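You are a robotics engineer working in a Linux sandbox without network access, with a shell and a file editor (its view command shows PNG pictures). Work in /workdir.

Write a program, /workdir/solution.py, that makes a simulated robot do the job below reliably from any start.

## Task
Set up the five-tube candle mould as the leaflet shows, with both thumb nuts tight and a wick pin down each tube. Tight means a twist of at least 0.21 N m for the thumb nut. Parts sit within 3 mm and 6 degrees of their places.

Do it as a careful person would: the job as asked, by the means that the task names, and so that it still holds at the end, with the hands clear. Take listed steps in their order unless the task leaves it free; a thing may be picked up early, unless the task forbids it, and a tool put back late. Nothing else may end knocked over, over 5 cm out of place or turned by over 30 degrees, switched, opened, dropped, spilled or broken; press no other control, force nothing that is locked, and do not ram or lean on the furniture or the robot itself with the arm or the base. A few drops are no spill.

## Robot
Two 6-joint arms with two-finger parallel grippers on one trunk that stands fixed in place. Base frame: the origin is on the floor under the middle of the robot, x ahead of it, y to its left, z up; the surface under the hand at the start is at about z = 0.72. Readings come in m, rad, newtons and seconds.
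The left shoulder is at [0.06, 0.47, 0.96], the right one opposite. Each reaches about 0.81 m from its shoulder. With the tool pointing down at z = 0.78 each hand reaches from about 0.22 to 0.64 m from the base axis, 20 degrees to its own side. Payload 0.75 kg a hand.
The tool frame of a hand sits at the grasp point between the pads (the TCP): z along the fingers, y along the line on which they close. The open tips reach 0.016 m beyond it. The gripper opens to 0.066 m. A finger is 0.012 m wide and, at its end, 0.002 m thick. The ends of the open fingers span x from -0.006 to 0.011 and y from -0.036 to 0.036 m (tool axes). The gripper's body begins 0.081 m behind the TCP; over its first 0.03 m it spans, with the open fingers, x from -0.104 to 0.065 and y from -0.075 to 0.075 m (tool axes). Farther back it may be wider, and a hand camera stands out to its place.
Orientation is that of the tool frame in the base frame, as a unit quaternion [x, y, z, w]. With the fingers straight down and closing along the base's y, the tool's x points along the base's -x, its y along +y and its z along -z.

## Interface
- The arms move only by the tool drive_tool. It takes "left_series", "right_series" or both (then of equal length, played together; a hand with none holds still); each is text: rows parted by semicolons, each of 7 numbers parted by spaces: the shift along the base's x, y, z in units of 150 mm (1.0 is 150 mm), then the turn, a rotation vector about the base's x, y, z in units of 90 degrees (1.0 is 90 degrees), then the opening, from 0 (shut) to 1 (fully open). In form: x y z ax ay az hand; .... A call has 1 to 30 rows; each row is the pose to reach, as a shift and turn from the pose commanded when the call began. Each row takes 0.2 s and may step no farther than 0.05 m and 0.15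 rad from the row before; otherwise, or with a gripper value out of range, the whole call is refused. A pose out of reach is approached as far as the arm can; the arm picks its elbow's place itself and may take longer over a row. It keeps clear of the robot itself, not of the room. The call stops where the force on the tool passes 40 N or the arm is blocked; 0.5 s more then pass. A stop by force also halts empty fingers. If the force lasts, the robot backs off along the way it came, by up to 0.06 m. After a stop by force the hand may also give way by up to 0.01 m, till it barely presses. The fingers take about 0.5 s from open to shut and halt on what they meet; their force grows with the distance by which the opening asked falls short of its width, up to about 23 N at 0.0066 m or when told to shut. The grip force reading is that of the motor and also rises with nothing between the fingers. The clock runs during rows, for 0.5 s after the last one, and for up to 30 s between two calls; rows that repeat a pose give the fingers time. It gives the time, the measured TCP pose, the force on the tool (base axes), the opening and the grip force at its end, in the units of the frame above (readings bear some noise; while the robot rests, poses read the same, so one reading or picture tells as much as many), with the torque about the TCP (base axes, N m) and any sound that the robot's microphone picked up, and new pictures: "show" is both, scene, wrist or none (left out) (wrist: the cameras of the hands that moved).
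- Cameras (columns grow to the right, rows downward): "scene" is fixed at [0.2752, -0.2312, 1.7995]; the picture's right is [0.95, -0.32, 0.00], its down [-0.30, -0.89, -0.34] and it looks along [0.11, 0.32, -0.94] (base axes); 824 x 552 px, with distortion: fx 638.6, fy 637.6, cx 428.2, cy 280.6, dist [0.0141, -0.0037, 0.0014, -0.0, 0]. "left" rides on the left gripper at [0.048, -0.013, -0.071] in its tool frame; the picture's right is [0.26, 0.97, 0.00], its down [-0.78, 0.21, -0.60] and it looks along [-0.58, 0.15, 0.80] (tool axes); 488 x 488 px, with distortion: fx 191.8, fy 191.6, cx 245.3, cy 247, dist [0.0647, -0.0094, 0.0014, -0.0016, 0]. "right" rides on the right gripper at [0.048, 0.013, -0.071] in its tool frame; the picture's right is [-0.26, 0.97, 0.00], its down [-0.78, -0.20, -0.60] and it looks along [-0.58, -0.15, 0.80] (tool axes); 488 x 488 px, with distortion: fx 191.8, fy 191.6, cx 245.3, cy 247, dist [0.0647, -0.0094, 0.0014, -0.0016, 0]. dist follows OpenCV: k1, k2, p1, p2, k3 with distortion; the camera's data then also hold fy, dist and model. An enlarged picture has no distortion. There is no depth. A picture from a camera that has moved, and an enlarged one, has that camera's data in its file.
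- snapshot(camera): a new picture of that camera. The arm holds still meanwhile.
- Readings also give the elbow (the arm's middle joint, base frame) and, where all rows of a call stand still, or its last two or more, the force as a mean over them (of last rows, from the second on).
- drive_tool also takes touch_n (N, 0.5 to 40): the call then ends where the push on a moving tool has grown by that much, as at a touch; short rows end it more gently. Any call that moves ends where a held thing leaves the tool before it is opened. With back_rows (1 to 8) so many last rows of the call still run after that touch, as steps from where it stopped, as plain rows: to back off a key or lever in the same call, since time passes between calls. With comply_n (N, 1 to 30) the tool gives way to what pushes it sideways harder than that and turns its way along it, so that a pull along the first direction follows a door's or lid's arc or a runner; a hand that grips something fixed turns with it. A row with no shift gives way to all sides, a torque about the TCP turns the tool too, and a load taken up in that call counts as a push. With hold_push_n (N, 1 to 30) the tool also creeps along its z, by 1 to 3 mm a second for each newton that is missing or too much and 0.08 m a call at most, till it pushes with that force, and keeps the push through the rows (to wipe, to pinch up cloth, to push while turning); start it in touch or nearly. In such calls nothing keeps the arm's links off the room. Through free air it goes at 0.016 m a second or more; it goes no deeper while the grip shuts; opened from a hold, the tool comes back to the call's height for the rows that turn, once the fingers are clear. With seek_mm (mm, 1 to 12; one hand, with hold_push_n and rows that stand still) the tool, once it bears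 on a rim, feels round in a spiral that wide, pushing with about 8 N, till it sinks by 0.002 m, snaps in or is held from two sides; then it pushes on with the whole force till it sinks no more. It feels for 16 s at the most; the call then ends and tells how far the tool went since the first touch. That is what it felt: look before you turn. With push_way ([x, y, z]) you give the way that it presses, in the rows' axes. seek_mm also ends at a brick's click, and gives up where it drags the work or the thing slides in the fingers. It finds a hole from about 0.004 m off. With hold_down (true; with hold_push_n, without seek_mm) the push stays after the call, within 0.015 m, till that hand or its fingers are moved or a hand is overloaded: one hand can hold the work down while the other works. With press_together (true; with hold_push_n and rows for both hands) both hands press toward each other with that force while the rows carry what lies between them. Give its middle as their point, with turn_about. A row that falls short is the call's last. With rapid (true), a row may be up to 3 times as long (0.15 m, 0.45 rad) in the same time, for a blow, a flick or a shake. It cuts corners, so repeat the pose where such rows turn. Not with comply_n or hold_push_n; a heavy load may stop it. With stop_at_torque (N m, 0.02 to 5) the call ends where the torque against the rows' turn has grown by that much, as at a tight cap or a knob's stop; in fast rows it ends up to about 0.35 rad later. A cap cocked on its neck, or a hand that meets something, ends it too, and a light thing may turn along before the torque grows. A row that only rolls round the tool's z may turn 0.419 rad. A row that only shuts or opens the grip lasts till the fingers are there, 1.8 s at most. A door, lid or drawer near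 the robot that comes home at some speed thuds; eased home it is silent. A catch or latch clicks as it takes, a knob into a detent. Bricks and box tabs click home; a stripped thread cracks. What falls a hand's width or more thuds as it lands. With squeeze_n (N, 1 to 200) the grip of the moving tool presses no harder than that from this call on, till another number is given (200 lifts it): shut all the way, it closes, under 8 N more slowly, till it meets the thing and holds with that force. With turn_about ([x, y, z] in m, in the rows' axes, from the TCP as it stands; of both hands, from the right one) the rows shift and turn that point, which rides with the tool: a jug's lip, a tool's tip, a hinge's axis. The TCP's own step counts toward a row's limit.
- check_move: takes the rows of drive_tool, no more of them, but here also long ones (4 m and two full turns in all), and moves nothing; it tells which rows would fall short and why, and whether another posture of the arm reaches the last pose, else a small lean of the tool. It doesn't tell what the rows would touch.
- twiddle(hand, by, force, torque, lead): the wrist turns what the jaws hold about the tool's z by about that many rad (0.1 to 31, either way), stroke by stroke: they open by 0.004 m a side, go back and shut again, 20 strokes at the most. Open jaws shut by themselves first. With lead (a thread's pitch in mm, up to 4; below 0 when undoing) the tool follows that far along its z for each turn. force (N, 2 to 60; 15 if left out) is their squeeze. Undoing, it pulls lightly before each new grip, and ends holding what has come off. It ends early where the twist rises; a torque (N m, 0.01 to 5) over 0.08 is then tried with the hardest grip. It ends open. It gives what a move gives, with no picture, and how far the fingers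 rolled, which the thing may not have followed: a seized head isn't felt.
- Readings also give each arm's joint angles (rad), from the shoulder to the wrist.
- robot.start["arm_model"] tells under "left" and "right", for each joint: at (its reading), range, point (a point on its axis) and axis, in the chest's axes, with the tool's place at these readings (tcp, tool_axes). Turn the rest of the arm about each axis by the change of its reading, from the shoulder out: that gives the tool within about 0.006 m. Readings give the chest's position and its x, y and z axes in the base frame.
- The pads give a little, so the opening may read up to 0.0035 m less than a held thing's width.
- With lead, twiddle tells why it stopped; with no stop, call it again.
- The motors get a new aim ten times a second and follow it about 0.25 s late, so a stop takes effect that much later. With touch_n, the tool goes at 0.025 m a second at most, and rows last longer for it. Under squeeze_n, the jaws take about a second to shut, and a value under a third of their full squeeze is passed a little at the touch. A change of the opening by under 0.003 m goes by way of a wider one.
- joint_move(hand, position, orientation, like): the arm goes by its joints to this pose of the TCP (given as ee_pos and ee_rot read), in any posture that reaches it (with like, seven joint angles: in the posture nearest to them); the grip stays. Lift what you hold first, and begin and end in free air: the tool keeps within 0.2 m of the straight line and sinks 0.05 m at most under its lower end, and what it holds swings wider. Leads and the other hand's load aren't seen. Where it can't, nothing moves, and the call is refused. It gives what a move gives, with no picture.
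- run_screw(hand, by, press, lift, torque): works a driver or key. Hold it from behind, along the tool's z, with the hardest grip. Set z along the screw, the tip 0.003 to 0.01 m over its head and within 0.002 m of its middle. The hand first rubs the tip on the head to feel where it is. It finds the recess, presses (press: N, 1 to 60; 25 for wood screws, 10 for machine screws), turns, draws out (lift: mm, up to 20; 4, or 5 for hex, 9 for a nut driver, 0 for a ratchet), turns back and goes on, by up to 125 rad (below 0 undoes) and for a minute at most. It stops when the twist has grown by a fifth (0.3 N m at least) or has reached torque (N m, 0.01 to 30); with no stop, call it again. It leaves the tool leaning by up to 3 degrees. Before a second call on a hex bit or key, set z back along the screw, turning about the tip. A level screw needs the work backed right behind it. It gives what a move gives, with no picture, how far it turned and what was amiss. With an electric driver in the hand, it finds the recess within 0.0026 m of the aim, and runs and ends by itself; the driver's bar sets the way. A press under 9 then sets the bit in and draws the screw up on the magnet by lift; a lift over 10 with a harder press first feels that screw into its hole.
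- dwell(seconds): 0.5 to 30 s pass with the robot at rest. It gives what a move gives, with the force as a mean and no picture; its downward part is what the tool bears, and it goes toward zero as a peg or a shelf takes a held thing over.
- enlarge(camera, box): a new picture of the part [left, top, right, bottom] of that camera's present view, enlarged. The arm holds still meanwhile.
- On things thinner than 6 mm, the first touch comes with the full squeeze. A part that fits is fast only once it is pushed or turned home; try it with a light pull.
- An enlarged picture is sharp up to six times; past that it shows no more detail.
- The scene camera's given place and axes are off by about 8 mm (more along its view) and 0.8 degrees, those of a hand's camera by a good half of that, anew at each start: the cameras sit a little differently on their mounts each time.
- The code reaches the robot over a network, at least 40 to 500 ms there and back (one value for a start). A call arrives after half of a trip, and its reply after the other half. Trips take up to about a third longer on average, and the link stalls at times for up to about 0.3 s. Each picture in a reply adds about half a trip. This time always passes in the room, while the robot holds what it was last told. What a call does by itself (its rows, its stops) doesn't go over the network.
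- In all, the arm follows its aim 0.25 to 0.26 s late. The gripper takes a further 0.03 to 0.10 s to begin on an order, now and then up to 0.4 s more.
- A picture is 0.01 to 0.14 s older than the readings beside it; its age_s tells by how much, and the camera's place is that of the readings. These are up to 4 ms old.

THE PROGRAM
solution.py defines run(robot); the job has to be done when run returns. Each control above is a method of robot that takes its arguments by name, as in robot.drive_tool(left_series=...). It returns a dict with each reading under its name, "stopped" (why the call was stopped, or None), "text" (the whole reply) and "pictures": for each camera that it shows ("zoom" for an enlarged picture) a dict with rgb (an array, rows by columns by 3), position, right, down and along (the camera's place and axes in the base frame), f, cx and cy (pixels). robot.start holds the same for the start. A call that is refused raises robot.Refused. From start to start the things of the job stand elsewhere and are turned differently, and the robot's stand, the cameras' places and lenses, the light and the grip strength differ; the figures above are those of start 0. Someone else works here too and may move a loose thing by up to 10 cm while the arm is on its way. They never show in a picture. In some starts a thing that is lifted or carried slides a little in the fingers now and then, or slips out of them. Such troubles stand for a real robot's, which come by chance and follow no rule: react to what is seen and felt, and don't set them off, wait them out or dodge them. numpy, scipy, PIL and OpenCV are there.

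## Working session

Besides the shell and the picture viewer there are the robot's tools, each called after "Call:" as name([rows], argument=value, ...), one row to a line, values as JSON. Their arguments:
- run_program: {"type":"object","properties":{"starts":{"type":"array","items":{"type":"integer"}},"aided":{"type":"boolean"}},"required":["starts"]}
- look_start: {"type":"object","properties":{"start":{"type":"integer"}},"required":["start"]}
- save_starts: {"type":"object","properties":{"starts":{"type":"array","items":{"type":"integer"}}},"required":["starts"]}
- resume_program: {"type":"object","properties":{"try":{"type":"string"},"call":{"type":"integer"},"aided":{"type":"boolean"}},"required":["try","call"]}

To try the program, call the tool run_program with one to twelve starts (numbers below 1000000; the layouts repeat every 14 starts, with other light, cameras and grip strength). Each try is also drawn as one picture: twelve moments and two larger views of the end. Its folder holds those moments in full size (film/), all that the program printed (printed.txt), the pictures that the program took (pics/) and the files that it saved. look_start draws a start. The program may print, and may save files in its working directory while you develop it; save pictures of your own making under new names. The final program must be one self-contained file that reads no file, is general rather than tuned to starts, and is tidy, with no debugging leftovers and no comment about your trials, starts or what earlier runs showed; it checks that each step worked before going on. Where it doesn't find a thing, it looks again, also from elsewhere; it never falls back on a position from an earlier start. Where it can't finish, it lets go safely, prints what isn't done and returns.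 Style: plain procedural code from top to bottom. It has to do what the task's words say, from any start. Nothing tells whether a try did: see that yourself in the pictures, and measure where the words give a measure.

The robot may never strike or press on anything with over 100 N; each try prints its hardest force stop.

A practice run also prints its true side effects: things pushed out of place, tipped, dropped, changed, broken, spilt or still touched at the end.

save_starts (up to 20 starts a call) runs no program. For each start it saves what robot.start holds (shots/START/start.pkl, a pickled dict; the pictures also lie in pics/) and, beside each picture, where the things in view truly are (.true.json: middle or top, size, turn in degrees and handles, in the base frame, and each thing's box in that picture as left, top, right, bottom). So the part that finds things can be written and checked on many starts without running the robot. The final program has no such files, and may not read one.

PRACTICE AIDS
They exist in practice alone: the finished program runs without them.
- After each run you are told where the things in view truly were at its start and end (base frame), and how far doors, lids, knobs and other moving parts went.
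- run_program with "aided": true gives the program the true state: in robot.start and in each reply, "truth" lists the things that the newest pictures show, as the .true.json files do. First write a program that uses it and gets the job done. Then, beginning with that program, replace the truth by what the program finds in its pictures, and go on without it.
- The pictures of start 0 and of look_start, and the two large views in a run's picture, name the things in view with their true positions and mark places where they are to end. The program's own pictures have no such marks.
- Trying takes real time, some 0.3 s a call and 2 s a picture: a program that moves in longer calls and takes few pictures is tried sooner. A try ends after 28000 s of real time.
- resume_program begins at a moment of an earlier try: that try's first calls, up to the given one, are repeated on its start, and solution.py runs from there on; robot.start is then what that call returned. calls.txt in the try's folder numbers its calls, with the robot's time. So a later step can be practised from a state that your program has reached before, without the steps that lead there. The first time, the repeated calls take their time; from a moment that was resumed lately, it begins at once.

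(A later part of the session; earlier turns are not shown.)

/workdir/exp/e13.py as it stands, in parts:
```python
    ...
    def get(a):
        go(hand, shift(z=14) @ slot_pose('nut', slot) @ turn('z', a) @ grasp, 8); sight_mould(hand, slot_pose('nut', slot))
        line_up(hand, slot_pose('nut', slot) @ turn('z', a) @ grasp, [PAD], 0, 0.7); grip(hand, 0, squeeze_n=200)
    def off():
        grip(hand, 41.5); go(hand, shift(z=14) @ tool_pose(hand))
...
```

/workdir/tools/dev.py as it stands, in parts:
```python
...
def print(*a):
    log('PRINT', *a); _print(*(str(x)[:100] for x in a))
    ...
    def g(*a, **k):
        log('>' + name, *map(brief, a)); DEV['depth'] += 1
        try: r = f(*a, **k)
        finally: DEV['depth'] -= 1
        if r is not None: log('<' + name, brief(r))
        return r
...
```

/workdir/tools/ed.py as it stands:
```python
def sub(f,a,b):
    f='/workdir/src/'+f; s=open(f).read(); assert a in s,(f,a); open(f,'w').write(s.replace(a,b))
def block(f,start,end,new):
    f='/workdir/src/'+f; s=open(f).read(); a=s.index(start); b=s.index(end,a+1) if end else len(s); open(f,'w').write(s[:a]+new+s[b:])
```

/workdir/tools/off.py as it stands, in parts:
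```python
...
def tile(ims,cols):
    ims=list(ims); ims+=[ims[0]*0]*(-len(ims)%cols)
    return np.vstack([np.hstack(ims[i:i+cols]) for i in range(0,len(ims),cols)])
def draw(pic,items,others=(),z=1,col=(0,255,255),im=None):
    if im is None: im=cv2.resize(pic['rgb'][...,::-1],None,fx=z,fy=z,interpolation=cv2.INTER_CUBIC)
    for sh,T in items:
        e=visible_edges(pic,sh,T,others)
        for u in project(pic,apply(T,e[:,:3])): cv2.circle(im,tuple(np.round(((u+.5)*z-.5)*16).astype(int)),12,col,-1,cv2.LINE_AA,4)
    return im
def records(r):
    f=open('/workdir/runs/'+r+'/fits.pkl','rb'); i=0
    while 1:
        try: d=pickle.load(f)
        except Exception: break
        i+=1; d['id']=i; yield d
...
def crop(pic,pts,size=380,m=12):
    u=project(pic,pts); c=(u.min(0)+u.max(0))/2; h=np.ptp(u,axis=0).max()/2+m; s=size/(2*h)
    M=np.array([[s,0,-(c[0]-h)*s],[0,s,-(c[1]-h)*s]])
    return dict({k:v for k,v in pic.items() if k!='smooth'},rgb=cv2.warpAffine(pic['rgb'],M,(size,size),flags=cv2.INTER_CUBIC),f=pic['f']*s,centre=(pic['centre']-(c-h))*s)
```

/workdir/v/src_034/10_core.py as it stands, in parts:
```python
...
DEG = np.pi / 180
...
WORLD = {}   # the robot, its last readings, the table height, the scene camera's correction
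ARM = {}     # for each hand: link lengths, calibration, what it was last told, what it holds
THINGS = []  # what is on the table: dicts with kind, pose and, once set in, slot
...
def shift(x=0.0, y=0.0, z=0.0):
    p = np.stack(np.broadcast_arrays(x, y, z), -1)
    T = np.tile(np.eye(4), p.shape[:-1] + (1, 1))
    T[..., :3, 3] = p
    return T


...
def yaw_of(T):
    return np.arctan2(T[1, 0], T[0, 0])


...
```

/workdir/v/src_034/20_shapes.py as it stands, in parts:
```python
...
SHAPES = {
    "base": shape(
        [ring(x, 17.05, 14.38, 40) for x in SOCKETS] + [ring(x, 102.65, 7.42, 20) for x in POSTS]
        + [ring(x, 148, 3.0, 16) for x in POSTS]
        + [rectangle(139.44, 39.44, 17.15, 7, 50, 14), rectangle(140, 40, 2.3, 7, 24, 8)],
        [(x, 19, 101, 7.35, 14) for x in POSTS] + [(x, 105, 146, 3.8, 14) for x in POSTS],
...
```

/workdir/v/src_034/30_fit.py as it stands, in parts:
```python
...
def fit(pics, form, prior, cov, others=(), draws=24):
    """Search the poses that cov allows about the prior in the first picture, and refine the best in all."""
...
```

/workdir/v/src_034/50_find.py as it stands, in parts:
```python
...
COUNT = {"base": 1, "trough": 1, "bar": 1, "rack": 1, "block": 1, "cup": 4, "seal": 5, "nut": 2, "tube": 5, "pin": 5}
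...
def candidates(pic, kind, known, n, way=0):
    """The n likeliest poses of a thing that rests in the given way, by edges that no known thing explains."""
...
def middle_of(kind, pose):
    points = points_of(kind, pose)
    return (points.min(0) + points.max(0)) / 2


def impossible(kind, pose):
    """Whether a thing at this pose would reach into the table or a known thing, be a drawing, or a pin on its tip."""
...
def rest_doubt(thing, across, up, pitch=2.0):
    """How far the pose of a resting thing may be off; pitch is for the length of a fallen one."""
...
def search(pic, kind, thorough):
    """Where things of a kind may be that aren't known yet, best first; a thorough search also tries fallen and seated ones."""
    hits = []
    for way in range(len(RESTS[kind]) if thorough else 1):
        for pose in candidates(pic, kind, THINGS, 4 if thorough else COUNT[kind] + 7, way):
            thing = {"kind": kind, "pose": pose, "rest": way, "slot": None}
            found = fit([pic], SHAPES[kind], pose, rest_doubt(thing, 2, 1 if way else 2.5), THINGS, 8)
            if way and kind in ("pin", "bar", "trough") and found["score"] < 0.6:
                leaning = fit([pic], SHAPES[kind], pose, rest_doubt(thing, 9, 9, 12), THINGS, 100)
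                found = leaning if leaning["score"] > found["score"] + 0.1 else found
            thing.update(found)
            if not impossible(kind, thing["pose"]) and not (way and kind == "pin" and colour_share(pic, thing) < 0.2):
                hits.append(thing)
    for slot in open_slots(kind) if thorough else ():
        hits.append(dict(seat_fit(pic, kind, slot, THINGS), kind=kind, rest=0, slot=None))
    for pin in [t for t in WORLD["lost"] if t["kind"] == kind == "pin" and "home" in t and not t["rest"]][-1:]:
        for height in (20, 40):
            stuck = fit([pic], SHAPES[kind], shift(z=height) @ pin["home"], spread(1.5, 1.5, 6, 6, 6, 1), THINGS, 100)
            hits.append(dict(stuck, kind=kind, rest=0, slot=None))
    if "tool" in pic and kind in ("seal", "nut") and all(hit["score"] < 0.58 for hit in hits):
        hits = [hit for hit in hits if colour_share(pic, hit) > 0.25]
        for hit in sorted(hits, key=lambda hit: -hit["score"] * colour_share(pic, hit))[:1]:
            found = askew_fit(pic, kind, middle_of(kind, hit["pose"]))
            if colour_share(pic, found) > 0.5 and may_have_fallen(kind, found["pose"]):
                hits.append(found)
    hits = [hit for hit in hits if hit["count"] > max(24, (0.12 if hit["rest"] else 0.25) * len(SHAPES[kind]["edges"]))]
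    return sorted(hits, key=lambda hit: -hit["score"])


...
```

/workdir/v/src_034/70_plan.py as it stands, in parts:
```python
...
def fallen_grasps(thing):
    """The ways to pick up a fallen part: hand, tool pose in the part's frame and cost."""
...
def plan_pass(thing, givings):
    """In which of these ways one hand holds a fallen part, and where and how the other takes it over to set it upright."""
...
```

```bash
cd /workdir; cat tools/off.py; sed -n 60,111p src/70_plan.py; sed -n 159,302p src/70_plan.py
```

```text
import os
os.environ['OMP_NUM_THREADS']=os.environ['OPENBLAS_NUM_THREADS']='1'
import glob,pickle,time,sys,json
exec(compile(''.join(open(f).read() for f in sorted(glob.glob('/workdir/src/*.py'))),'solution.py','exec'))
np.set_printoptions(precision=2,suppress=True,linewidth=200)
def tile(ims,cols):
    ims=list(ims); ims+=[ims[0]*0]*(-len(ims)%cols)
    return np.vstack([np.hstack(ims[i:i+cols]) for i in range(0,len(ims),cols)])
def draw(pic,items,others=(),z=1,col=(0,255,255),im=None):
    if im is None: im=cv2.resize(pic['rgb'][...,::-1],None,fx=z,fy=z,interpolation=cv2.INTER_CUBIC)
    for sh,T in items:
        e=visible_edges(pic,sh,T,others)
        for u in project(pic,apply(T,e[:,:3])): cv2.circle(im,tuple(np.round(((u+.5)*z-.5)*16).astype(int)),12,col,-1,cv2.LINE_AA,4)
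    return im
def records(r):
    f=open('/workdir/runs/'+r+'/fits.pkl','rb'); i=0
    while 1:
        try: d=pickle.load(f)
        except Exception: break
        i+=1; d['id']=i; yield d
def load_fit(r,n):
    for d in records(r):
        if d['id']==n: return d
def crop(pic,pts,size=380,m=12):
    u=project(pic,pts); c=(u.min(0)+u.max(0))/2; h=np.ptp(u,axis=0).max()/2+m; s=size/(2*h)
    M=np.array([[s,0,-(c[0]-h)*s],[0,s,-(c[1]-h)*s]])
    return dict({k:v for k,v in pic.items() if k!='smooth'},rgb=cv2.warpAffine(pic['rgb'],M,(size,size),flags=cv2.INTER_CUBIC),f=pic['f']*s,centre=(pic['centre']-(c-h))*s)
    return np.array(gaps)


def pose_costs(hand, tool, kind, grasp, room, things, spare=1.0):
    """How bad each tool pose is for reach and clearance; infinite where it leaves less than spare mm.

    After repeated setbacks the costs are stirred, so that another way gets tried.
    """
    gap = PARTS[kind]["width"] + room
    high = raised(tool, gap, () if grasp is None else points_of(kind, inv(grasp)))
    q, q_high = inverse(hand, tool), inverse(hand, shift(z=10) @ high)
    reach = np.minimum(joint_room(hand, q), joint_room(hand, q_high))
    usable = (reach > 0.03 * spare) & (np.abs(q - q_high).max(1) < 1.5) & (lowest(tool, gap) > spare)
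    costs = np.full(len(tool), np.inf)
    if usable.any():
        free = clearance(hand, tool[usable], gap, things)
        if np.abs(tool[:, 2, 1]).max() > 0.1:
            free = np.minimum(free, clearance(hand, (shift(*22 * way_out(tool).T) @ tool)[usable], gap, things))
        cramped = np.maximum(9 - free, 0) ** 2 / 6 + 8 * np.maximum(0.25 - reach[usable], 0)
        stretched = 6 * np.maximum(1 - q[usable, 2], 0) + 0.1 * np.abs(q[usable][:, [3, 5]]).sum(1)
        costs[usable] = np.where(free > spare, cramped + stretched, np.inf)
    return costs + max(WORLD["setbacks"] - 1, 0) * WORLD["random"].uniform(0, 2, len(costs))


def plan(kind, source, target, things, centre=0):
    """The best way for one hand to carry a part, held near a centre along it, from one pose to another among these things."""
    best = {"cost": np.inf}
    poses, awkward = grasps(kind, centre)
    for i in np.argsort(awkward):
        for hand in HANDS:
            if awkward[i] < best["cost"]:
                take, leave = source @ spins(kind) @ poses[i], target @ spins(kind) @ poses[i]
                if (joint_room(hand, inverse(hand, leave)) > 0).any():
                    taking = pose_costs(hand, take, kind, poses[i], TAKE_ROOM, things)
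                    taking[(inv(source) @ take)[:, 0, 3] * centre < -400] = np.inf
                    if awkward[i] + taking.min() < best["cost"]:
                        leaving = pose_costs(hand, shift(z=3) @ leave, kind, poses[i], LEAVE_ROOM, things)
                        cost = awkward[i] + taking.min() + leaving.min()
                        if cost < best["cost"]:
                            best = {"cost": cost, "hand": hand, "take": take[taking.argmin()]}
    return best


def leave_pose(hand, target):
    """The best tool pose that sets the held part at the target, as it now lies in the fingers, or None."""
    thing = ARM[hand]["held"]
    grasp = inv(thing["in_hand"])
    tools = target @ spins(thing["kind"]) @ grasp
    costs = pose_costs(hand, shift(z=3) @ tools, thing["kind"], grasp, LEAVE_ROOM, besides(thing), -1.5)
    return tools[costs.argmin()] if costs.min() < np.inf else None


def open_slots(kind):
    taken = [t["slot"] for t in of_kind(kind)]
    return sorted((s for s in PARTS[kind]["slots"] if s not in taken), key=lambda s: slot_pose(kind, s)[1, 3])


def halts_for(thing, hands):
    """Places, each with its slot, where a part can be left for a while. A pin can only stand in a hole of the bar."""
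    if thing["kind"] == "pin":
        return [(slot_pose("pin", slot), slot) for slot in open_slots("pin")]
    return [(spot, None) for spot in free_spots(thing, hands, 8)]


def plan_halt(thing, target, later=()):
    """The best way to set a part down so that it can be taken from there to the target."""
    kind, best = thing["kind"], {"cost": np.inf}
    for spot, slot in halts_for(thing, {nearest_hand(thing["pose"]), nearest_hand(target)}):
        onward = plan(kind, spot, target, besides(thing) + list(later))["cost"]
        if onward < best["cost"]:
            first = plan(kind, thing["pose"], spot, besides(thing))
            if first["cost"] + onward < best["cost"]:
                best = dict(first, cost=first["cost"] + onward, spot=spot, slot=slot)
    return best


def in_the_way(thing):
    """The loose parts without which a hand would get at this one."""
    kind, pose = thing["kind"], thing["pose"]
    kept, movable, blocking = [], [], []
    for other in sorted(besides(thing), key=lambda t: -norm((t["pose"] - pose)[:2, 3])):
        near = norm(points_of(other["kind"], other["pose"]) - pose[:3, 3], axis=1).min() < 230
        (movable if near and other["slot"] is None and other["kind"] in PARTS else kept).append(other)
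    if plan(kind, pose, pose, kept)["cost"] < np.inf:
        for other in movable:
            (kept if plan(kind, pose, pose, kept + [other])["cost"] < np.inf else blocking).append(other)
    return blocking


def plan_drag(nut):
    """A pin, the way to take it, and the tool poses in which it hooks the nut and draws it to where a hand gets at it."""
    crowd = np.vstack([points_of(t["kind"], t["pose"]) for t in besides(nut)])[:, :2]
    for length in (60, 90, 120, 160):
        best = (np.inf,)
        for angle in np.arange(0, 360, 15) * DEG:
            steps = np.linspace(0, length, 8)
            path = shift(steps * np.cos(angle), steps * np.sin(angle)) @ upright(nut["pose"])
            if norm(crowd - path[1:, None, :2, 3], axis=2).min() < 22 or path[-1, 0, 3] > max(path[0, 0, 3] + 20, 640):
                continue
            onward = plan("nut", path[-1], path[-1], besides(nut))["cost"]
            for pin in loose("pin") if onward < min(best[0], 16) else ():
                way = plan("pin", pin["pose"], path[0], besides(pin))
                if way["cost"] < np.inf:
                    grasp = inv(pin["pose"]) @ way["take"]
                    tools = shift(z=3) @ path[:, None] @ spins("pin") @ grasp
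                    costs = np.max([pose_costs(way["hand"], row, "pin", grasp, 0, besides(pin)) for row in tools], 0)
                    if onward + way["cost"] + costs.min() < best[0]:
                        best = (onward + way["cost"] + costs.min(), pin, way, tools[[0, -1], costs.argmin()])
        if len(best) > 1:
            return best[1:]
    raise Trouble("no hand gets at the nut")


def fallen_grasps(thing):
    """The ways to pick up a fallen part: hand, tool pose in the part's frame and cost."""
    kind, gap = thing["kind"], PARTS[thing["kind"]]["width"] + TAKE_ROOM
    holds = RESTS[kind][thing["rest"]][2]
    x, z, yaw, roll, tilt = np.array([(x, z, yaw + half, roll, tilt) for x, z, yaw in holds for half in (0, 180)
                                      for roll in range(-32, 33, 8) for tilt in range(-48, 49, 8)], float).T
    tools = bed_of(thing) @ shift(x, 0, z) @ turn("z", yaw * DEG)
    tools = tools @ turn("x", roll * DEG) @ turn("y", tilt * DEG) @ DOWN @ shift(*-PAD)
    lift = np.maximum(max(points_of(kind, thing["pose"])[:, 2].min() - WORLD["table"] - 1, 1.1) - lowest(tools, gap), 0)
    usable = lift < 4.5
    tools, awkward = (shift(z=lift) @ tools)[usable], (lift + np.abs(roll) / 3 + (x / 45) ** 2)[usable]
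    return [(hand, inv(thing["pose"]) @ tool, cost) for hand in HANDS for tool, cost in
            zip(tools, awkward + pose_costs(hand, tools, kind, None, TAKE_ROOM, besides(thing))) if cost < np.inf]


def hands_apart(first, second, gap):
    """The least gap between two hands at these tool poses while either backs off."""
    pieces = [np.array(piece) for piece in hand_pieces(gap)]
    points = np.vstack([np.linspace(piece[:, None], piece[None], 12).reshape(-1, 3) for piece in pieces])
    points = points[np.unique(points // 2, axis=0, return_index=True)[1]]
    poses = [inv(first @ shift(z=-a)) @ second @ shift(z=-b) for a, b in ((0, 0), (0, 20), (0, 45), (20, 0), (45, 0))]
    points = np.vstack([apply(T, points) for T in poses + [inv(poses[0])]])
    return min((points @ s[:, :3].T + s[:, 3]).max(1).min() for s in map(hull, pieces))


def stand_off(hand, tool):
    return shift(y=-130 * SIDE[hand]) @ tool


def meeting_poses(kind, left, right):
    """Poses in the air in which the hands may hold a part with these two grasps, and the joints' room in each."""
    up = -(left + right)[:3, 2]
    ahead = np.cross(((left - right) @ [0, 0, -200, 1])[:3], up)
    between = shift(*(left + right)[:3, 3] / 2)
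    between[:3, :3] = np.transpose([axis / norm(axis) for axis in (ahead, np.cross(up, ahead), up)])
    x, y, z, yaw, pitch, roll = WORLD["random"].uniform((260, -80, 200, -1, -0.9, -0.4), (520, 80, 440, 1, 0.3, 0.4), (1500, 6)).T
    poses = shift(x, y, WORLD["table"] + z) @ turn("z", yaw) @ turn("y", pitch) @ turn("x", roll) @ inv(between)
    room = np.sign((poses[:, 0, :3] @ points_of(kind, np.eye(4)).T).min(1) + poses[:, 0, 3] - STAND_EDGE[0])
    for hand, grasp in zip(HANDS, (left, right)):
        tools = np.array([poses @ grasp, poses @ grasp @ shift(z=-50)])
        q = inverse(hand, np.concatenate([tools, stand_off(hand, tools)]))
        fine = (np.ptp(q, axis=0).max(1) < 1) & (lowest(tools, FULL_GAP, points_of(kind, inv(grasp))).min(0) > CLEAR_HEIGHT)
        room = np.minimum(room, np.where(fine, joint_room(hand, q).min(0), -1))
    return poses, room


def plan_leaving(hand, thing, grasp, halts):
    """At which of these halts, and in which tool pose, a hand best leaves a part that it has in this grasp."""
    best = {"cost": np.inf}
    for spot, slot in halts:
        tools = spot @ spins(thing["kind"]) @ grasp
        costs = pose_costs(hand, shift(z=3) @ tools, thing["kind"], grasp, LEAVE_ROOM, besides(thing))
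        if costs.min() < best["cost"]:
            best = {"cost": costs.min(), "hand": hand, "leave": tools[costs.argmin()], "spot": spot, "slot": slot}
    return best


def plan_pass(thing, givings):
    """In which of these ways one hand holds a fallen part, and where and how the other takes it over to set it upright."""
    kind, best = thing["kind"], {"cost": np.inf}
    poses, awkward = grasps(kind)
    halts, leavings = {hand: halts_for(thing, {hand, nearest_hand(base_pose())}) for hand in HANDS}, {}
    if not givings:
        return best
    odds = np.exp(-np.array([cost for _, _, cost in givings]) / 3), np.exp(-awkward / 3)
    for i, j in zip(*(WORLD["random"].choice(len(p), 600, p=p / p.sum()) for p in odds)):
        giver, given, cost = givings[i]
        taker, taken = HANDS[giver == "left"], WORLD["random"].choice(spins(kind)) @ poses[j]
        cost += awkward[j]
        if cost < best["cost"] and -0.65 < given[:3, 2] @ taken[:3, 2] < 0.6:
            if (taker, j) not in leavings:
                leavings[taker, j] = plan_leaving(taker, thing, poses[j], halts[taker])
            apart = hands_apart(given, taken, PARTS[kind]["width"] + TAKE_ROOM)
            cost += leavings[taker, j]["cost"] + max(22 - apart, 0) / 2
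            if cost < best["cost"] and apart > 3:
                meetings, room = meeting_poses(kind, *((given, taken) if giver == "left" else (taken, given)))
                cost += 25 * max(0.3 - room.max(), 0)
                if cost < best["cost"] and room.max() > 0.05:
                    best = dict(leavings[taker, j], cost=cost, giver=giver, given=given, taken=taken,
                                meeting=meetings[room.argmax()])
    return best
```

```bash
cd /workdir; sed -n 206,260p runs/035_start110/log.txt | grep -v " \. dr" | cut -c1-160; ls runs/035_start110/pics | sed -n 60,110p | grep png | tr '\n' ' '; cat src/30_fit.py | sed -n 60,167p
```

```text
 138  310.7 >survey
 138  310.7   >park left
 140  317.3   >park right
 150  317.3   >find_mould {}
 150  317.3   STOCK gone new missing ['bar']
 150  317.3   SET ba0.64/293 tr0.74/406
 150  317.3   >look_closer [649.76  78.4  730.38] 177.00
 150  317.3     >park right
 152  336.0     STOCK gone new missing ['bar']
 152  336.0   >look_closer [648.3   15.99 749.92] 177.00
 152  336.0     >park right
 154  339.8     STOCK gone new missing ['bar']
 154  339.8   >look_closer [460.78  56.62 794.94] 185.00
 154  339.8     >park right
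 156  344.4       fit f072 score 0.57 n 144 d [ 0.2  0.  -0.2  0.1 -0.   0. ]
 156  344.4       fit f073 score 0.61 n 108 d [ 0.1 -0.1  0.2 -0.  -0.  -0.4]
 156  344.4       fit f074 score 0.67 n 149 d [ 0.2 -0.2 -0.5 -0.1  0.  -0. ]
 156  344.4       fit f075 score 0.23 n 233 d [-0.2  0.4 -1.  -0.2  0.2 -0.1]
 156  344.4       fit f076 score 0.21 n 236 d [-1.2  1.8 -1.1 -0.1  0.4 -0. ]
 156  344.4       fit f077 score 0.25 n 236 d [-0.  -0.6  0.2  0.1 -0.6 -0.1]
 156  344.4       fit f078 score 0.23 n 244 d [ 0.2 -1.1  0.1  0.2  0.7  0.3]
 156  344.4       fit f079 score 0.27 n 253 d [ 0.1  0.1  0.2 -0.  -0.1  0. ]
 156  344.4       fit f080 score 0.26 n 255 d [-1.   0.4  0.2  0.5  1.9  0.6]
 156  344.4       fit f081 score 0.24 n 253 d [ 0.3  0.1  0.2  0.4 -0.9 -0.1]
 156  344.4       fit f082 score 0.24 n 248 d [-0.3  1.1 -0.7  0.  -0.4 -0.3]
 156  344.4       fit f083 score 0.22 n 246 d [-0.5  1.4 -2.3 -0.3  0.3 -0.2]
 156  344.4       fit f084 score 0.19 n 255 d [-0.  -1.4  1.3  0.3 -0.4 -0. ]
 156  344.4     STOCK gone new missing ['bar']
 156  344.4   >look_closer [640.   130.   719.71] 170
 156  344.4     >park right
 158  350.2       fit f085 score 0.45 n 216 d [ 1.  -0.1  4.6 -0.  -0.1  0.3]
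 158  350.2       fit f086 score 0.43 n 216 d [ 2.  -0.5  4.8 -0.   0.   0.3]
 158  350.2     STOCK gone new missing ['bar']
 158  350.2   >look_closer [470.   130.   719.71] 170
 158  350.2     >park right
 160  354.8       fit f087 score 0.57 n 145 d [ 0.2 -0.4 -0.1 -0.   0.1  0. ]
 160  354.8       fit f088 score 0.21 n 114 d [ 0.   0.1 -0.1  0.  -0.1 -0. ]
 160  354.8       fit f089 score 0.20 n 125 d [ 0.3  1.  -0.3 -0.   0.2  0.3]
 160  354.8       fit f090 score 0.20 n 123 d [ 0.7 -1.   0.4 -0.6 -0.5 -0.2]
 160  354.8       fit f091 score 0.26 n 139 d [ 0.4 -1.6  1.8  0.2  0.2  0.1]
 160  354.8       fit f092 score 0.26 n 138 d [-0.4 -0.6  1.2 -0.2  0.3  0.4]
 160  354.8       fit f093 score 0.28 n 138 d [-0.2  0.3 -0.1 -0.3  0.6  0.3]
 160  354.8       fit f094 score 0.26 n 136 d [ 0.6  1.4 -1.3 -0.1  0.7  0.1]
 160  354.8       fit f095 score 0.22 n 138 d [ 0.5  1.  -0.6  0.  -0.3  0. ]
 160  354.8       fit f096 score 0.16 n 136 d [ 0.   0.5 -0.3  0.1  0.8  0.3]
 160  354.8       fit f097 score 0.17 n 138 d [ 0.   0.3 -0.  -0.4  0.   0.2]
 160  354.8     STOCK gone new missing ['bar']
 160  354.8   >look_closer [ 640.   -130.    719.71] 170
052_zoom.png 053_zoom.png 056_zoom.png 060_zoom.png 063_zoom.png 065_zoom.png 066_scene.png 067_zoom.png 068_zoom.png 069_zoom.png 070_zoom.png 071_zoom.png 072_zoom.png 073_zoom.png 074_zoom.png 075_zoom.png 079_zoom.png 081_zoom.png 088_zoom.png 092_zoom.png 094_zoom.png 096_zoom.png 104_zoom.png 122_zoom.png 127_zoom.png 129_zoom.png 
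def edge_pixels(pic, edges, T):
    """Where the edge points fall in the picture, and the edges' normals there."""
    at = project(pic, apply(T, edges[:, :3]))
    along = project(pic, apply(T, edges[:, :3] + 0.01 * edges[:, 3:])) - at
    along /= norm(along, axis=1, keepdims=True) + 1e-12
    return at, np.c_[along[:, 1], -along[:, 0]]


def edge_jacobian(pic, edges, T, normals):
    """Motion of the edge points along the given picture directions for a change of the pose."""
    M = inv(pic["pose"]) @ T
    Q = apply(M, edges[:, :3])
    normals = np.broadcast_to(normals, (len(Q), 2))
    g = (np.c_[normals, -(normals * Q[:, :2]).sum(1) / Q[:, 2]] * pic["f"] / Q[:, 2:]) @ M[:3, :3]
    return np.c_[g, np.cross(edges[:, :3], g)]


def edge_candidates(pic, at, normals, reach):
    """Offsets and strengths (0 to 1) of the colour steps along each normal."""
    if "smooth" not in pic:
        pic["smooth"] = cv2.GaussianBlur(pic["rgb"].astype("f4"), (0, 0), 0.6)
    s = np.arange(-reach - 1, reach + 1.01, 0.5)
    line = at[:, None] + s[None, :, None] * normals[:, None]
    aside = np.c_[-normals[:, 1], normals[:, 0]][:, None]
    colour = sum(cv2.remap(pic["smooth"], (line + k * aside).astype("f4"), None, cv2.INTER_LINEAR,
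                           borderMode=cv2.BORDER_REPLICATE) for k in (-1.5, 0, 1.5)) / 3
    slope = norm(colour[:, 2:] - colour[:, :-2], axis=2)
    before, here, after = slope[:, :-2], slope[:, 1:-1], slope[:, 2:]
    peak = (here > before) & (here >= after) & (here > 4)
    offset = s[2:-2] + np.where(peak, 0.25 * (before - after) / np.minimum(before - 2 * here + after, -1e-6), 0)
    return offset, np.where(peak, here / (here + 12), 0)


def refine(pics, form, T, prior, cov, others=(), widths=(3, 2, 1.3, 0.9)):
    """Pull a pose onto the nearest edges. Gives the pose, its score (0 to 1) and what the pictures tell of it."""
    seen = [(pic, visible_edges(pic, form, T, others)) for pic in pics]
    seen = [(pic, edges) for pic, edges in seen if len(edges)]
    count = sum(len(edges) for _, edges in seen)
    if count < 12:
        return {"pose": T, "score": 0.0, "count": count, "info": np.zeros((6, 6))}
    stiffness = inv(cov)
    pic, edges = seen[0]
    shape_doubt = 0.13 * pic["f"] / np.median(norm(apply(inv(pic["pose"]) @ T, edges[:, :3]), axis=1))
    for width in np.hypot(widths, shape_doubt):
        rows = []
        for pic, edges in seen:
            at, normals = edge_pixels(pic, edges, T)
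            rows.append(edge_candidates(pic, at, normals, np.ceil(2.5 * width)) + (edge_jacobian(pic, edges, T, normals),))
        offset, strength, J = (np.vstack(column) for column in zip(*rows))
        x, away = np.zeros(6), to_vector(inv(prior) @ T)
        for _ in range(5):
            match = strength * np.exp(-0.5 * ((offset - (J @ x)[:, None]) / width) ** 2)
            best = (np.arange(count), match.argmax(1))
            weighted = J.T * match[best] / (2 * width) ** 2
            x = np.linalg.solve(weighted @ J + stiffness, weighted @ offset[best] - stiffness @ away)
        T = T @ to_pose(x)
    return {"pose": T, "score": match[best].mean(), "count": count, "info": weighted @ J}


def edge_directions(rgb, blur):
    """For each pixel the doubled angle of its edge as a vector, short where the edge is faint."""
    smooth = cv2.GaussianBlur(rgb.astype("f4"), (0, 0), 0.8)
    gx, gy = cv2.Sobel(smooth, -1, 1, 0) / 8, cv2.Sobel(smooth, -1, 0, 1) / 8
    field = np.dstack([(gx * gx - gy * gy).sum(2), 2 * (gx * gy).sum(2)])
    return cv2.GaussianBlur(field / (norm(field, axis=2, keepdims=True) + 50), (0, 0), blur)


def fit(pics, form, prior, cov, others=(), draws=24):
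    """Search the poses that cov allows about the prior in the first picture, and refine the best in all."""
    pic = pics[0]
    edges = visible_edges(pic, form, prior, others)
    expected = len(edges)
    if expected < 12:
        return refine(pics, form, prior, prior, cov, others)
    edges = edges[::1 + expected // 200]
    slide = np.array([edge_jacobian(pic, edges, prior, axis).mean(0) for axis in np.eye(2)])
    slide_cov = slide @ cov @ slide.T
    gain = cov @ slide.T @ inv(slide_cov)
    reach = np.clip(3.5 * np.sqrt(np.diag(slide_cov)) // 3, 1, 30)
    grid = 3 * np.stack(np.meshgrid(*(np.arange(-r, r + 1) for r in reach)), -1).reshape(-1, 2)
    grid = grid[((grid @ inv(slide_cov + np.eye(2))) * grid).sum(1) < 14]
    at = edge_pixels(pic, edges, prior)[0]
    low = np.maximum(at.min(0) - 3 * reach - 30, 0).astype(int)
    high = (at.max(0) + 3 * reach + 30).astype(int)
    field = edge_directions(pic["rgb"][low[1]:high[1], low[0]:high[0]], 1.8)
    random, root, guesses = np.random.default_rng(0), np.linalg.cholesky(cov), []
    for i in range(draws):
        x = root @ random.normal(size=6) * min(i / 6, 1.2)
        T = prior @ to_pose(x - gain @ slide @ x)
        at, n = edge_pixels(pic, edges, T)
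        found = cv2.remap(field, (grid[:, None] + at - low).astype("f4"), None, cv2.INTER_NEAREST)
        votes = found[..., 0] @ (n[:, 0] ** 2 - n[:, 1] ** 2) + found[..., 1] @ (2 * n[:, 0] * n[:, 1])
        guesses.append((votes.max(), T, at + grid[votes.argmax()]))
    starts = [prior]
    for _, T, target in sorted(guesses, key=lambda g: -g[0])[:max(2, draws // 4)]:
        for _ in range(3):
            J = np.vstack([edge_jacobian(pic, edges, T, axis) for axis in np.eye(2)]) / 8
            miss = (target - project(pic, apply(T, edges[:, :3]))).T.ravel() / 8
            T = T @ to_pose(np.linalg.solve(J.T @ J + inv(cov), J.T @ miss - inv(cov) @ to_vector(inv(prior) @ T)))
        starts.append(T)
    results = [refine([pic], form, T, prior, cov, others, (4, 2.5, 1.5, 1.1)) for T in starts]
    for r in results:
        away = to_vector(inv(prior) @ r["pose"])
        r["merit"] = r["score"] * min(1, r["count"] / expected + 0.1) - 0.002 * away @ inv(cov) @ away
    return refine(pics, form, max(results, key=lambda r: r["merit"])["pose"], prior, cov, others)
```

```bash
cd /workdir; cat > /tmp/t1.py <<'E'
exec(open('/workdir/tools/off.py').read())
R='/workdir/runs/035_start110/'
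st=pickle.load(open(R+'state0123.pkl','rb')); ARM.update(st['ARM']); WORLD.update(st['WORLD'])
pic,keep,table=pickle.load(open(R+'o0150.pkl','rb')); THINGS[:]=keep; WORLD['overview']=pic
mh=may_have_fallen
def may_have_fallen(k,p): return True
for way in (0,1,2):
    for T in candidates(pic,'bar',THINGS,4,way):
        th=dict(kind='bar',pose=T,rest=way,slot=None)
        f=fit([pic],SHAPES['bar'],T,rest_doubt(th,2,1),THINGS,8); g=fit([pic],SHAPES['bar'],T,rest_doubt(th,9,9,12),THINGS,100) if way else f
        print(way,T[:3,3],round(yaw_of(T)/DEG),mh('bar',T),'%.2f %.2f'%(f['score'],g['score']),g['pose'][:3,3],impossible('bar',f['pose']),impossible('bar',g['pose']))
c=crop(pic,np.array([[440,150,720.],[640,420,800]]),700); cv2.imwrite('/tmp/m.png',c['rgb'][...,::-1])
E
python3 /tmp/t1.py; ls runs/035_start110/pics | grep png | sed -n 55,90p | tr '\n' ' '
```

```text
1 [568.38 232.96 728.71] -132 True 0.32 0.45 [564.27 225.11 724.13] True True
1 [595.88 262.96 728.71] -132 True 0.17 0.30 [596.17 259.45 727.02] True True
2 [560.   237.5  741.71] 46 True 0.49 0.60 [555.45 233.65 739.9 ] True True
129_zoom.png 133_scene.png 134_zoom.png 135_zoom.png 136_zoom.png 137_zoom.png 138_zoom.png 139_zoom.png 140_zoom.png 141_zoom.png 142_zoom.png 145_zoom.png 149_zoom.png 151_zoom.png 159_zoom.png 165_scene.png 166_zoom.png 167_zoom.png 168_zoom.png 169_zoom.png 170_zoom.png 171_zoom.png 172_zoom.png 173_zoom.png 174_zoom.png 177_zoom.png 179_zoom.png 181_zoom.png 183_zoom.png 186_zoom.png 189_zoom.png 191_zoom.png 195_zoom.png 197_zoom.png 199_zoom.png 203_zoom.png 
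```

View /tmp/m.png

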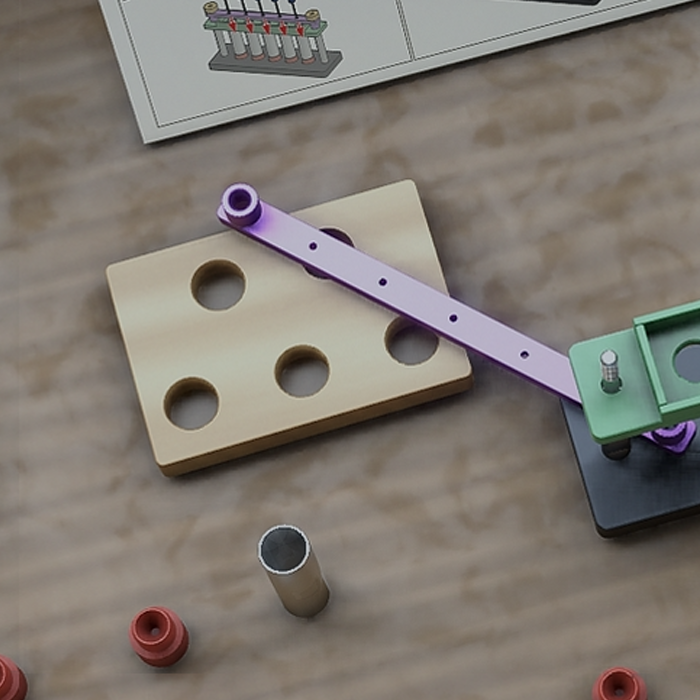

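```bash
cd /workdir; python3 - <<'E'
exec(open('/workdir/tools/ed.py').read())
sub('50_find.py','''            thing = {"kind": kind, "pose": pose, "rest": way, "slot": None}
''','''            if (way or thorough and COUNT[kind] == 1) and impossible(kind, pose):
                ray = pic["pose"][:3, 3] - middle_of(kind, pose)
                pose = shift(*ray * 20 / ray[2]) @ pose
            thing = {"kind": kind, "pose": pose, "rest": way, "slot": None}
''')
sub('50_find.py','''    """Where things of a kind may be that aren't known yet, best first; a thorough search also tries fallen and seated ones."""
''','''    """Where things of a kind may be that aren't known yet, best first.

    A thorough search also tries seated and fallen ones, and those that lie on top of the rack or the base.
    """
''')
E
cat > /tmp/t1.py <<'E'
exec(open('/workdir/tools/off.py').read())
R='/workdir/runs/035_start110/'
st=pickle.load(open(R+'state0123.pkl','rb')); ARM.update(st['ARM']); WORLD.update(st['WORLD'])
pic,keep,table=pickle.load(open(R+'o0150.pkl','rb')); THINGS[:]=keep; WORLD['overview']=pic
for h in search(pic,'bar',True)[:3]: print('scene',h['rest'],h['pose'][:3,3],'%.2f'%h['score'])
last=None;n=0;ims=[]
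for d in records('035_start110'):
    p=d['pic']
    if d['id']>=72 and 'area' in p and (last is None or np.abs(p['pose']-last).max()>1):
        last=p['pose'];n+=1
        H=search(p,'bar',True)[:2]
        print(d['id'],np.mean(p['area'],0),[(h['rest'],h['pose'][:3,3].round(),round(h['score'],2),h['count']) for h in H])
        if H and H[0]['score']>0.48: best=dict(H[0],eye=p['pose'][:3,3]); ims.append(cv2.resize(draw(p,[(SHAPES['bar'],H[0]['pose'])],THINGS),(600,600)))
        if n>11: break
cv2.imwrite('/tmp/m.png',tile(ims,3))
THINGS.append(best); t=time.time(); g=fallen_grasps(best); print(len(g)); w=plan_pass(best,g); print(w['cost'],w.get('giver'),time.time()-t)
E
python3 /tmp/t1.py
```

```text
scene 2 [548.67 234.5  759.26] 0.65
scene 1 [588.41 260.32 749.34] 0.33
scene 0 [461.92  57.52 860.97] 0.25
72 [460.78  56.62] [(0, array([461.,  57., 849.]), np.float64(0.27), 253)]
85 [640. 130.] [(0, array([572., 257., 734.]), np.float64(0.37), 225), (0, array([547., 232., 737.]), np.float64(0.32), 230)]
87 [470. 130.] [(0, array([460.,  56., 852.]), np.float64(0.28), 138)]
98 [ 640. -130.] []
102 [ 470. -130.] []
109 [640. 380.] []
111 [470. 380.] []
117 [300. 130.] []
121 [ 300. -130.] []
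124 [ 640. -380.] []
126 [300. 380.] []
128 [ 470. -380.] []Traceback (most recent call last):
  File "/tmp/t1.py", line 15, in <module>
    cv2.imwrite('/tmp/m.png',tile(ims,3))
                             ~~~~^^^^^^^
  File "<string>", line 7, in tile
IndexError: list index out of range
```

```bash
cd /workdir; cat > /tmp/t1.py <<'E'
exec(open('/workdir/tools/off.py').read())
R='/workdir/runs/035_start110/'
st=pickle.load(open(R+'state0123.pkl','rb')); ARM.update(st['ARM']); WORLD.update(st['WORLD'])
pic,keep,table=pickle.load(open(R+'o0150.pkl','rb')); THINGS[:]=keep; WORLD['overview']=pic
S=search(pic,'bar',True)[0]
ims=[]
for d in records('035_start110'):
    p=d['pic']
    if d['id'] in (85,87,109,111):
        f=fit([p],SHAPES['bar'],S['pose'],rest_doubt(S,5,3),THINGS)
        print(d['id'],'from scene %.2f'%f['score'],f['count'],f['pose'][:3,3],impossible('bar',f['pose']))
        for way in (1,2): print('  ',way,[(T[:3,3].round(),round(yaw_of(T)/DEG),impossible('bar',T)) for T in candidates(p,'bar',THINGS,4,way)])
        ims.append(cv2.resize(draw(p,[(SHAPES['bar'],f['pose'])],THINGS),(600,600)))
    if d['id']>111: break
cv2.imwrite('/tmp/m.png',tile(ims,2))
S['pose']=f['pose'];THINGS.append(S); t=time.time(); g=fallen_grasps(S); print(len(g)); w=plan_pass(S,g); print(w['cost'],w.get('giver'),time.time()-t)
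E
python3 /tmp/t1.py
```

```text
85 from scene 0.67 89 [548.74 233.3  759.06] False
   1 []
   2 []
87 from scene 0.63 65 [550.51 234.44 757.07] False
   1 []
   2 []
109 from scene 0.61 115 [549.68 232.88 762.75] False
   1 []
   2 []
111 from scene 0.71 38 [549.93 232.86 761.91] False
   1 []
   2 []
409
6.019119938619245 left 1.7106597423553467
```

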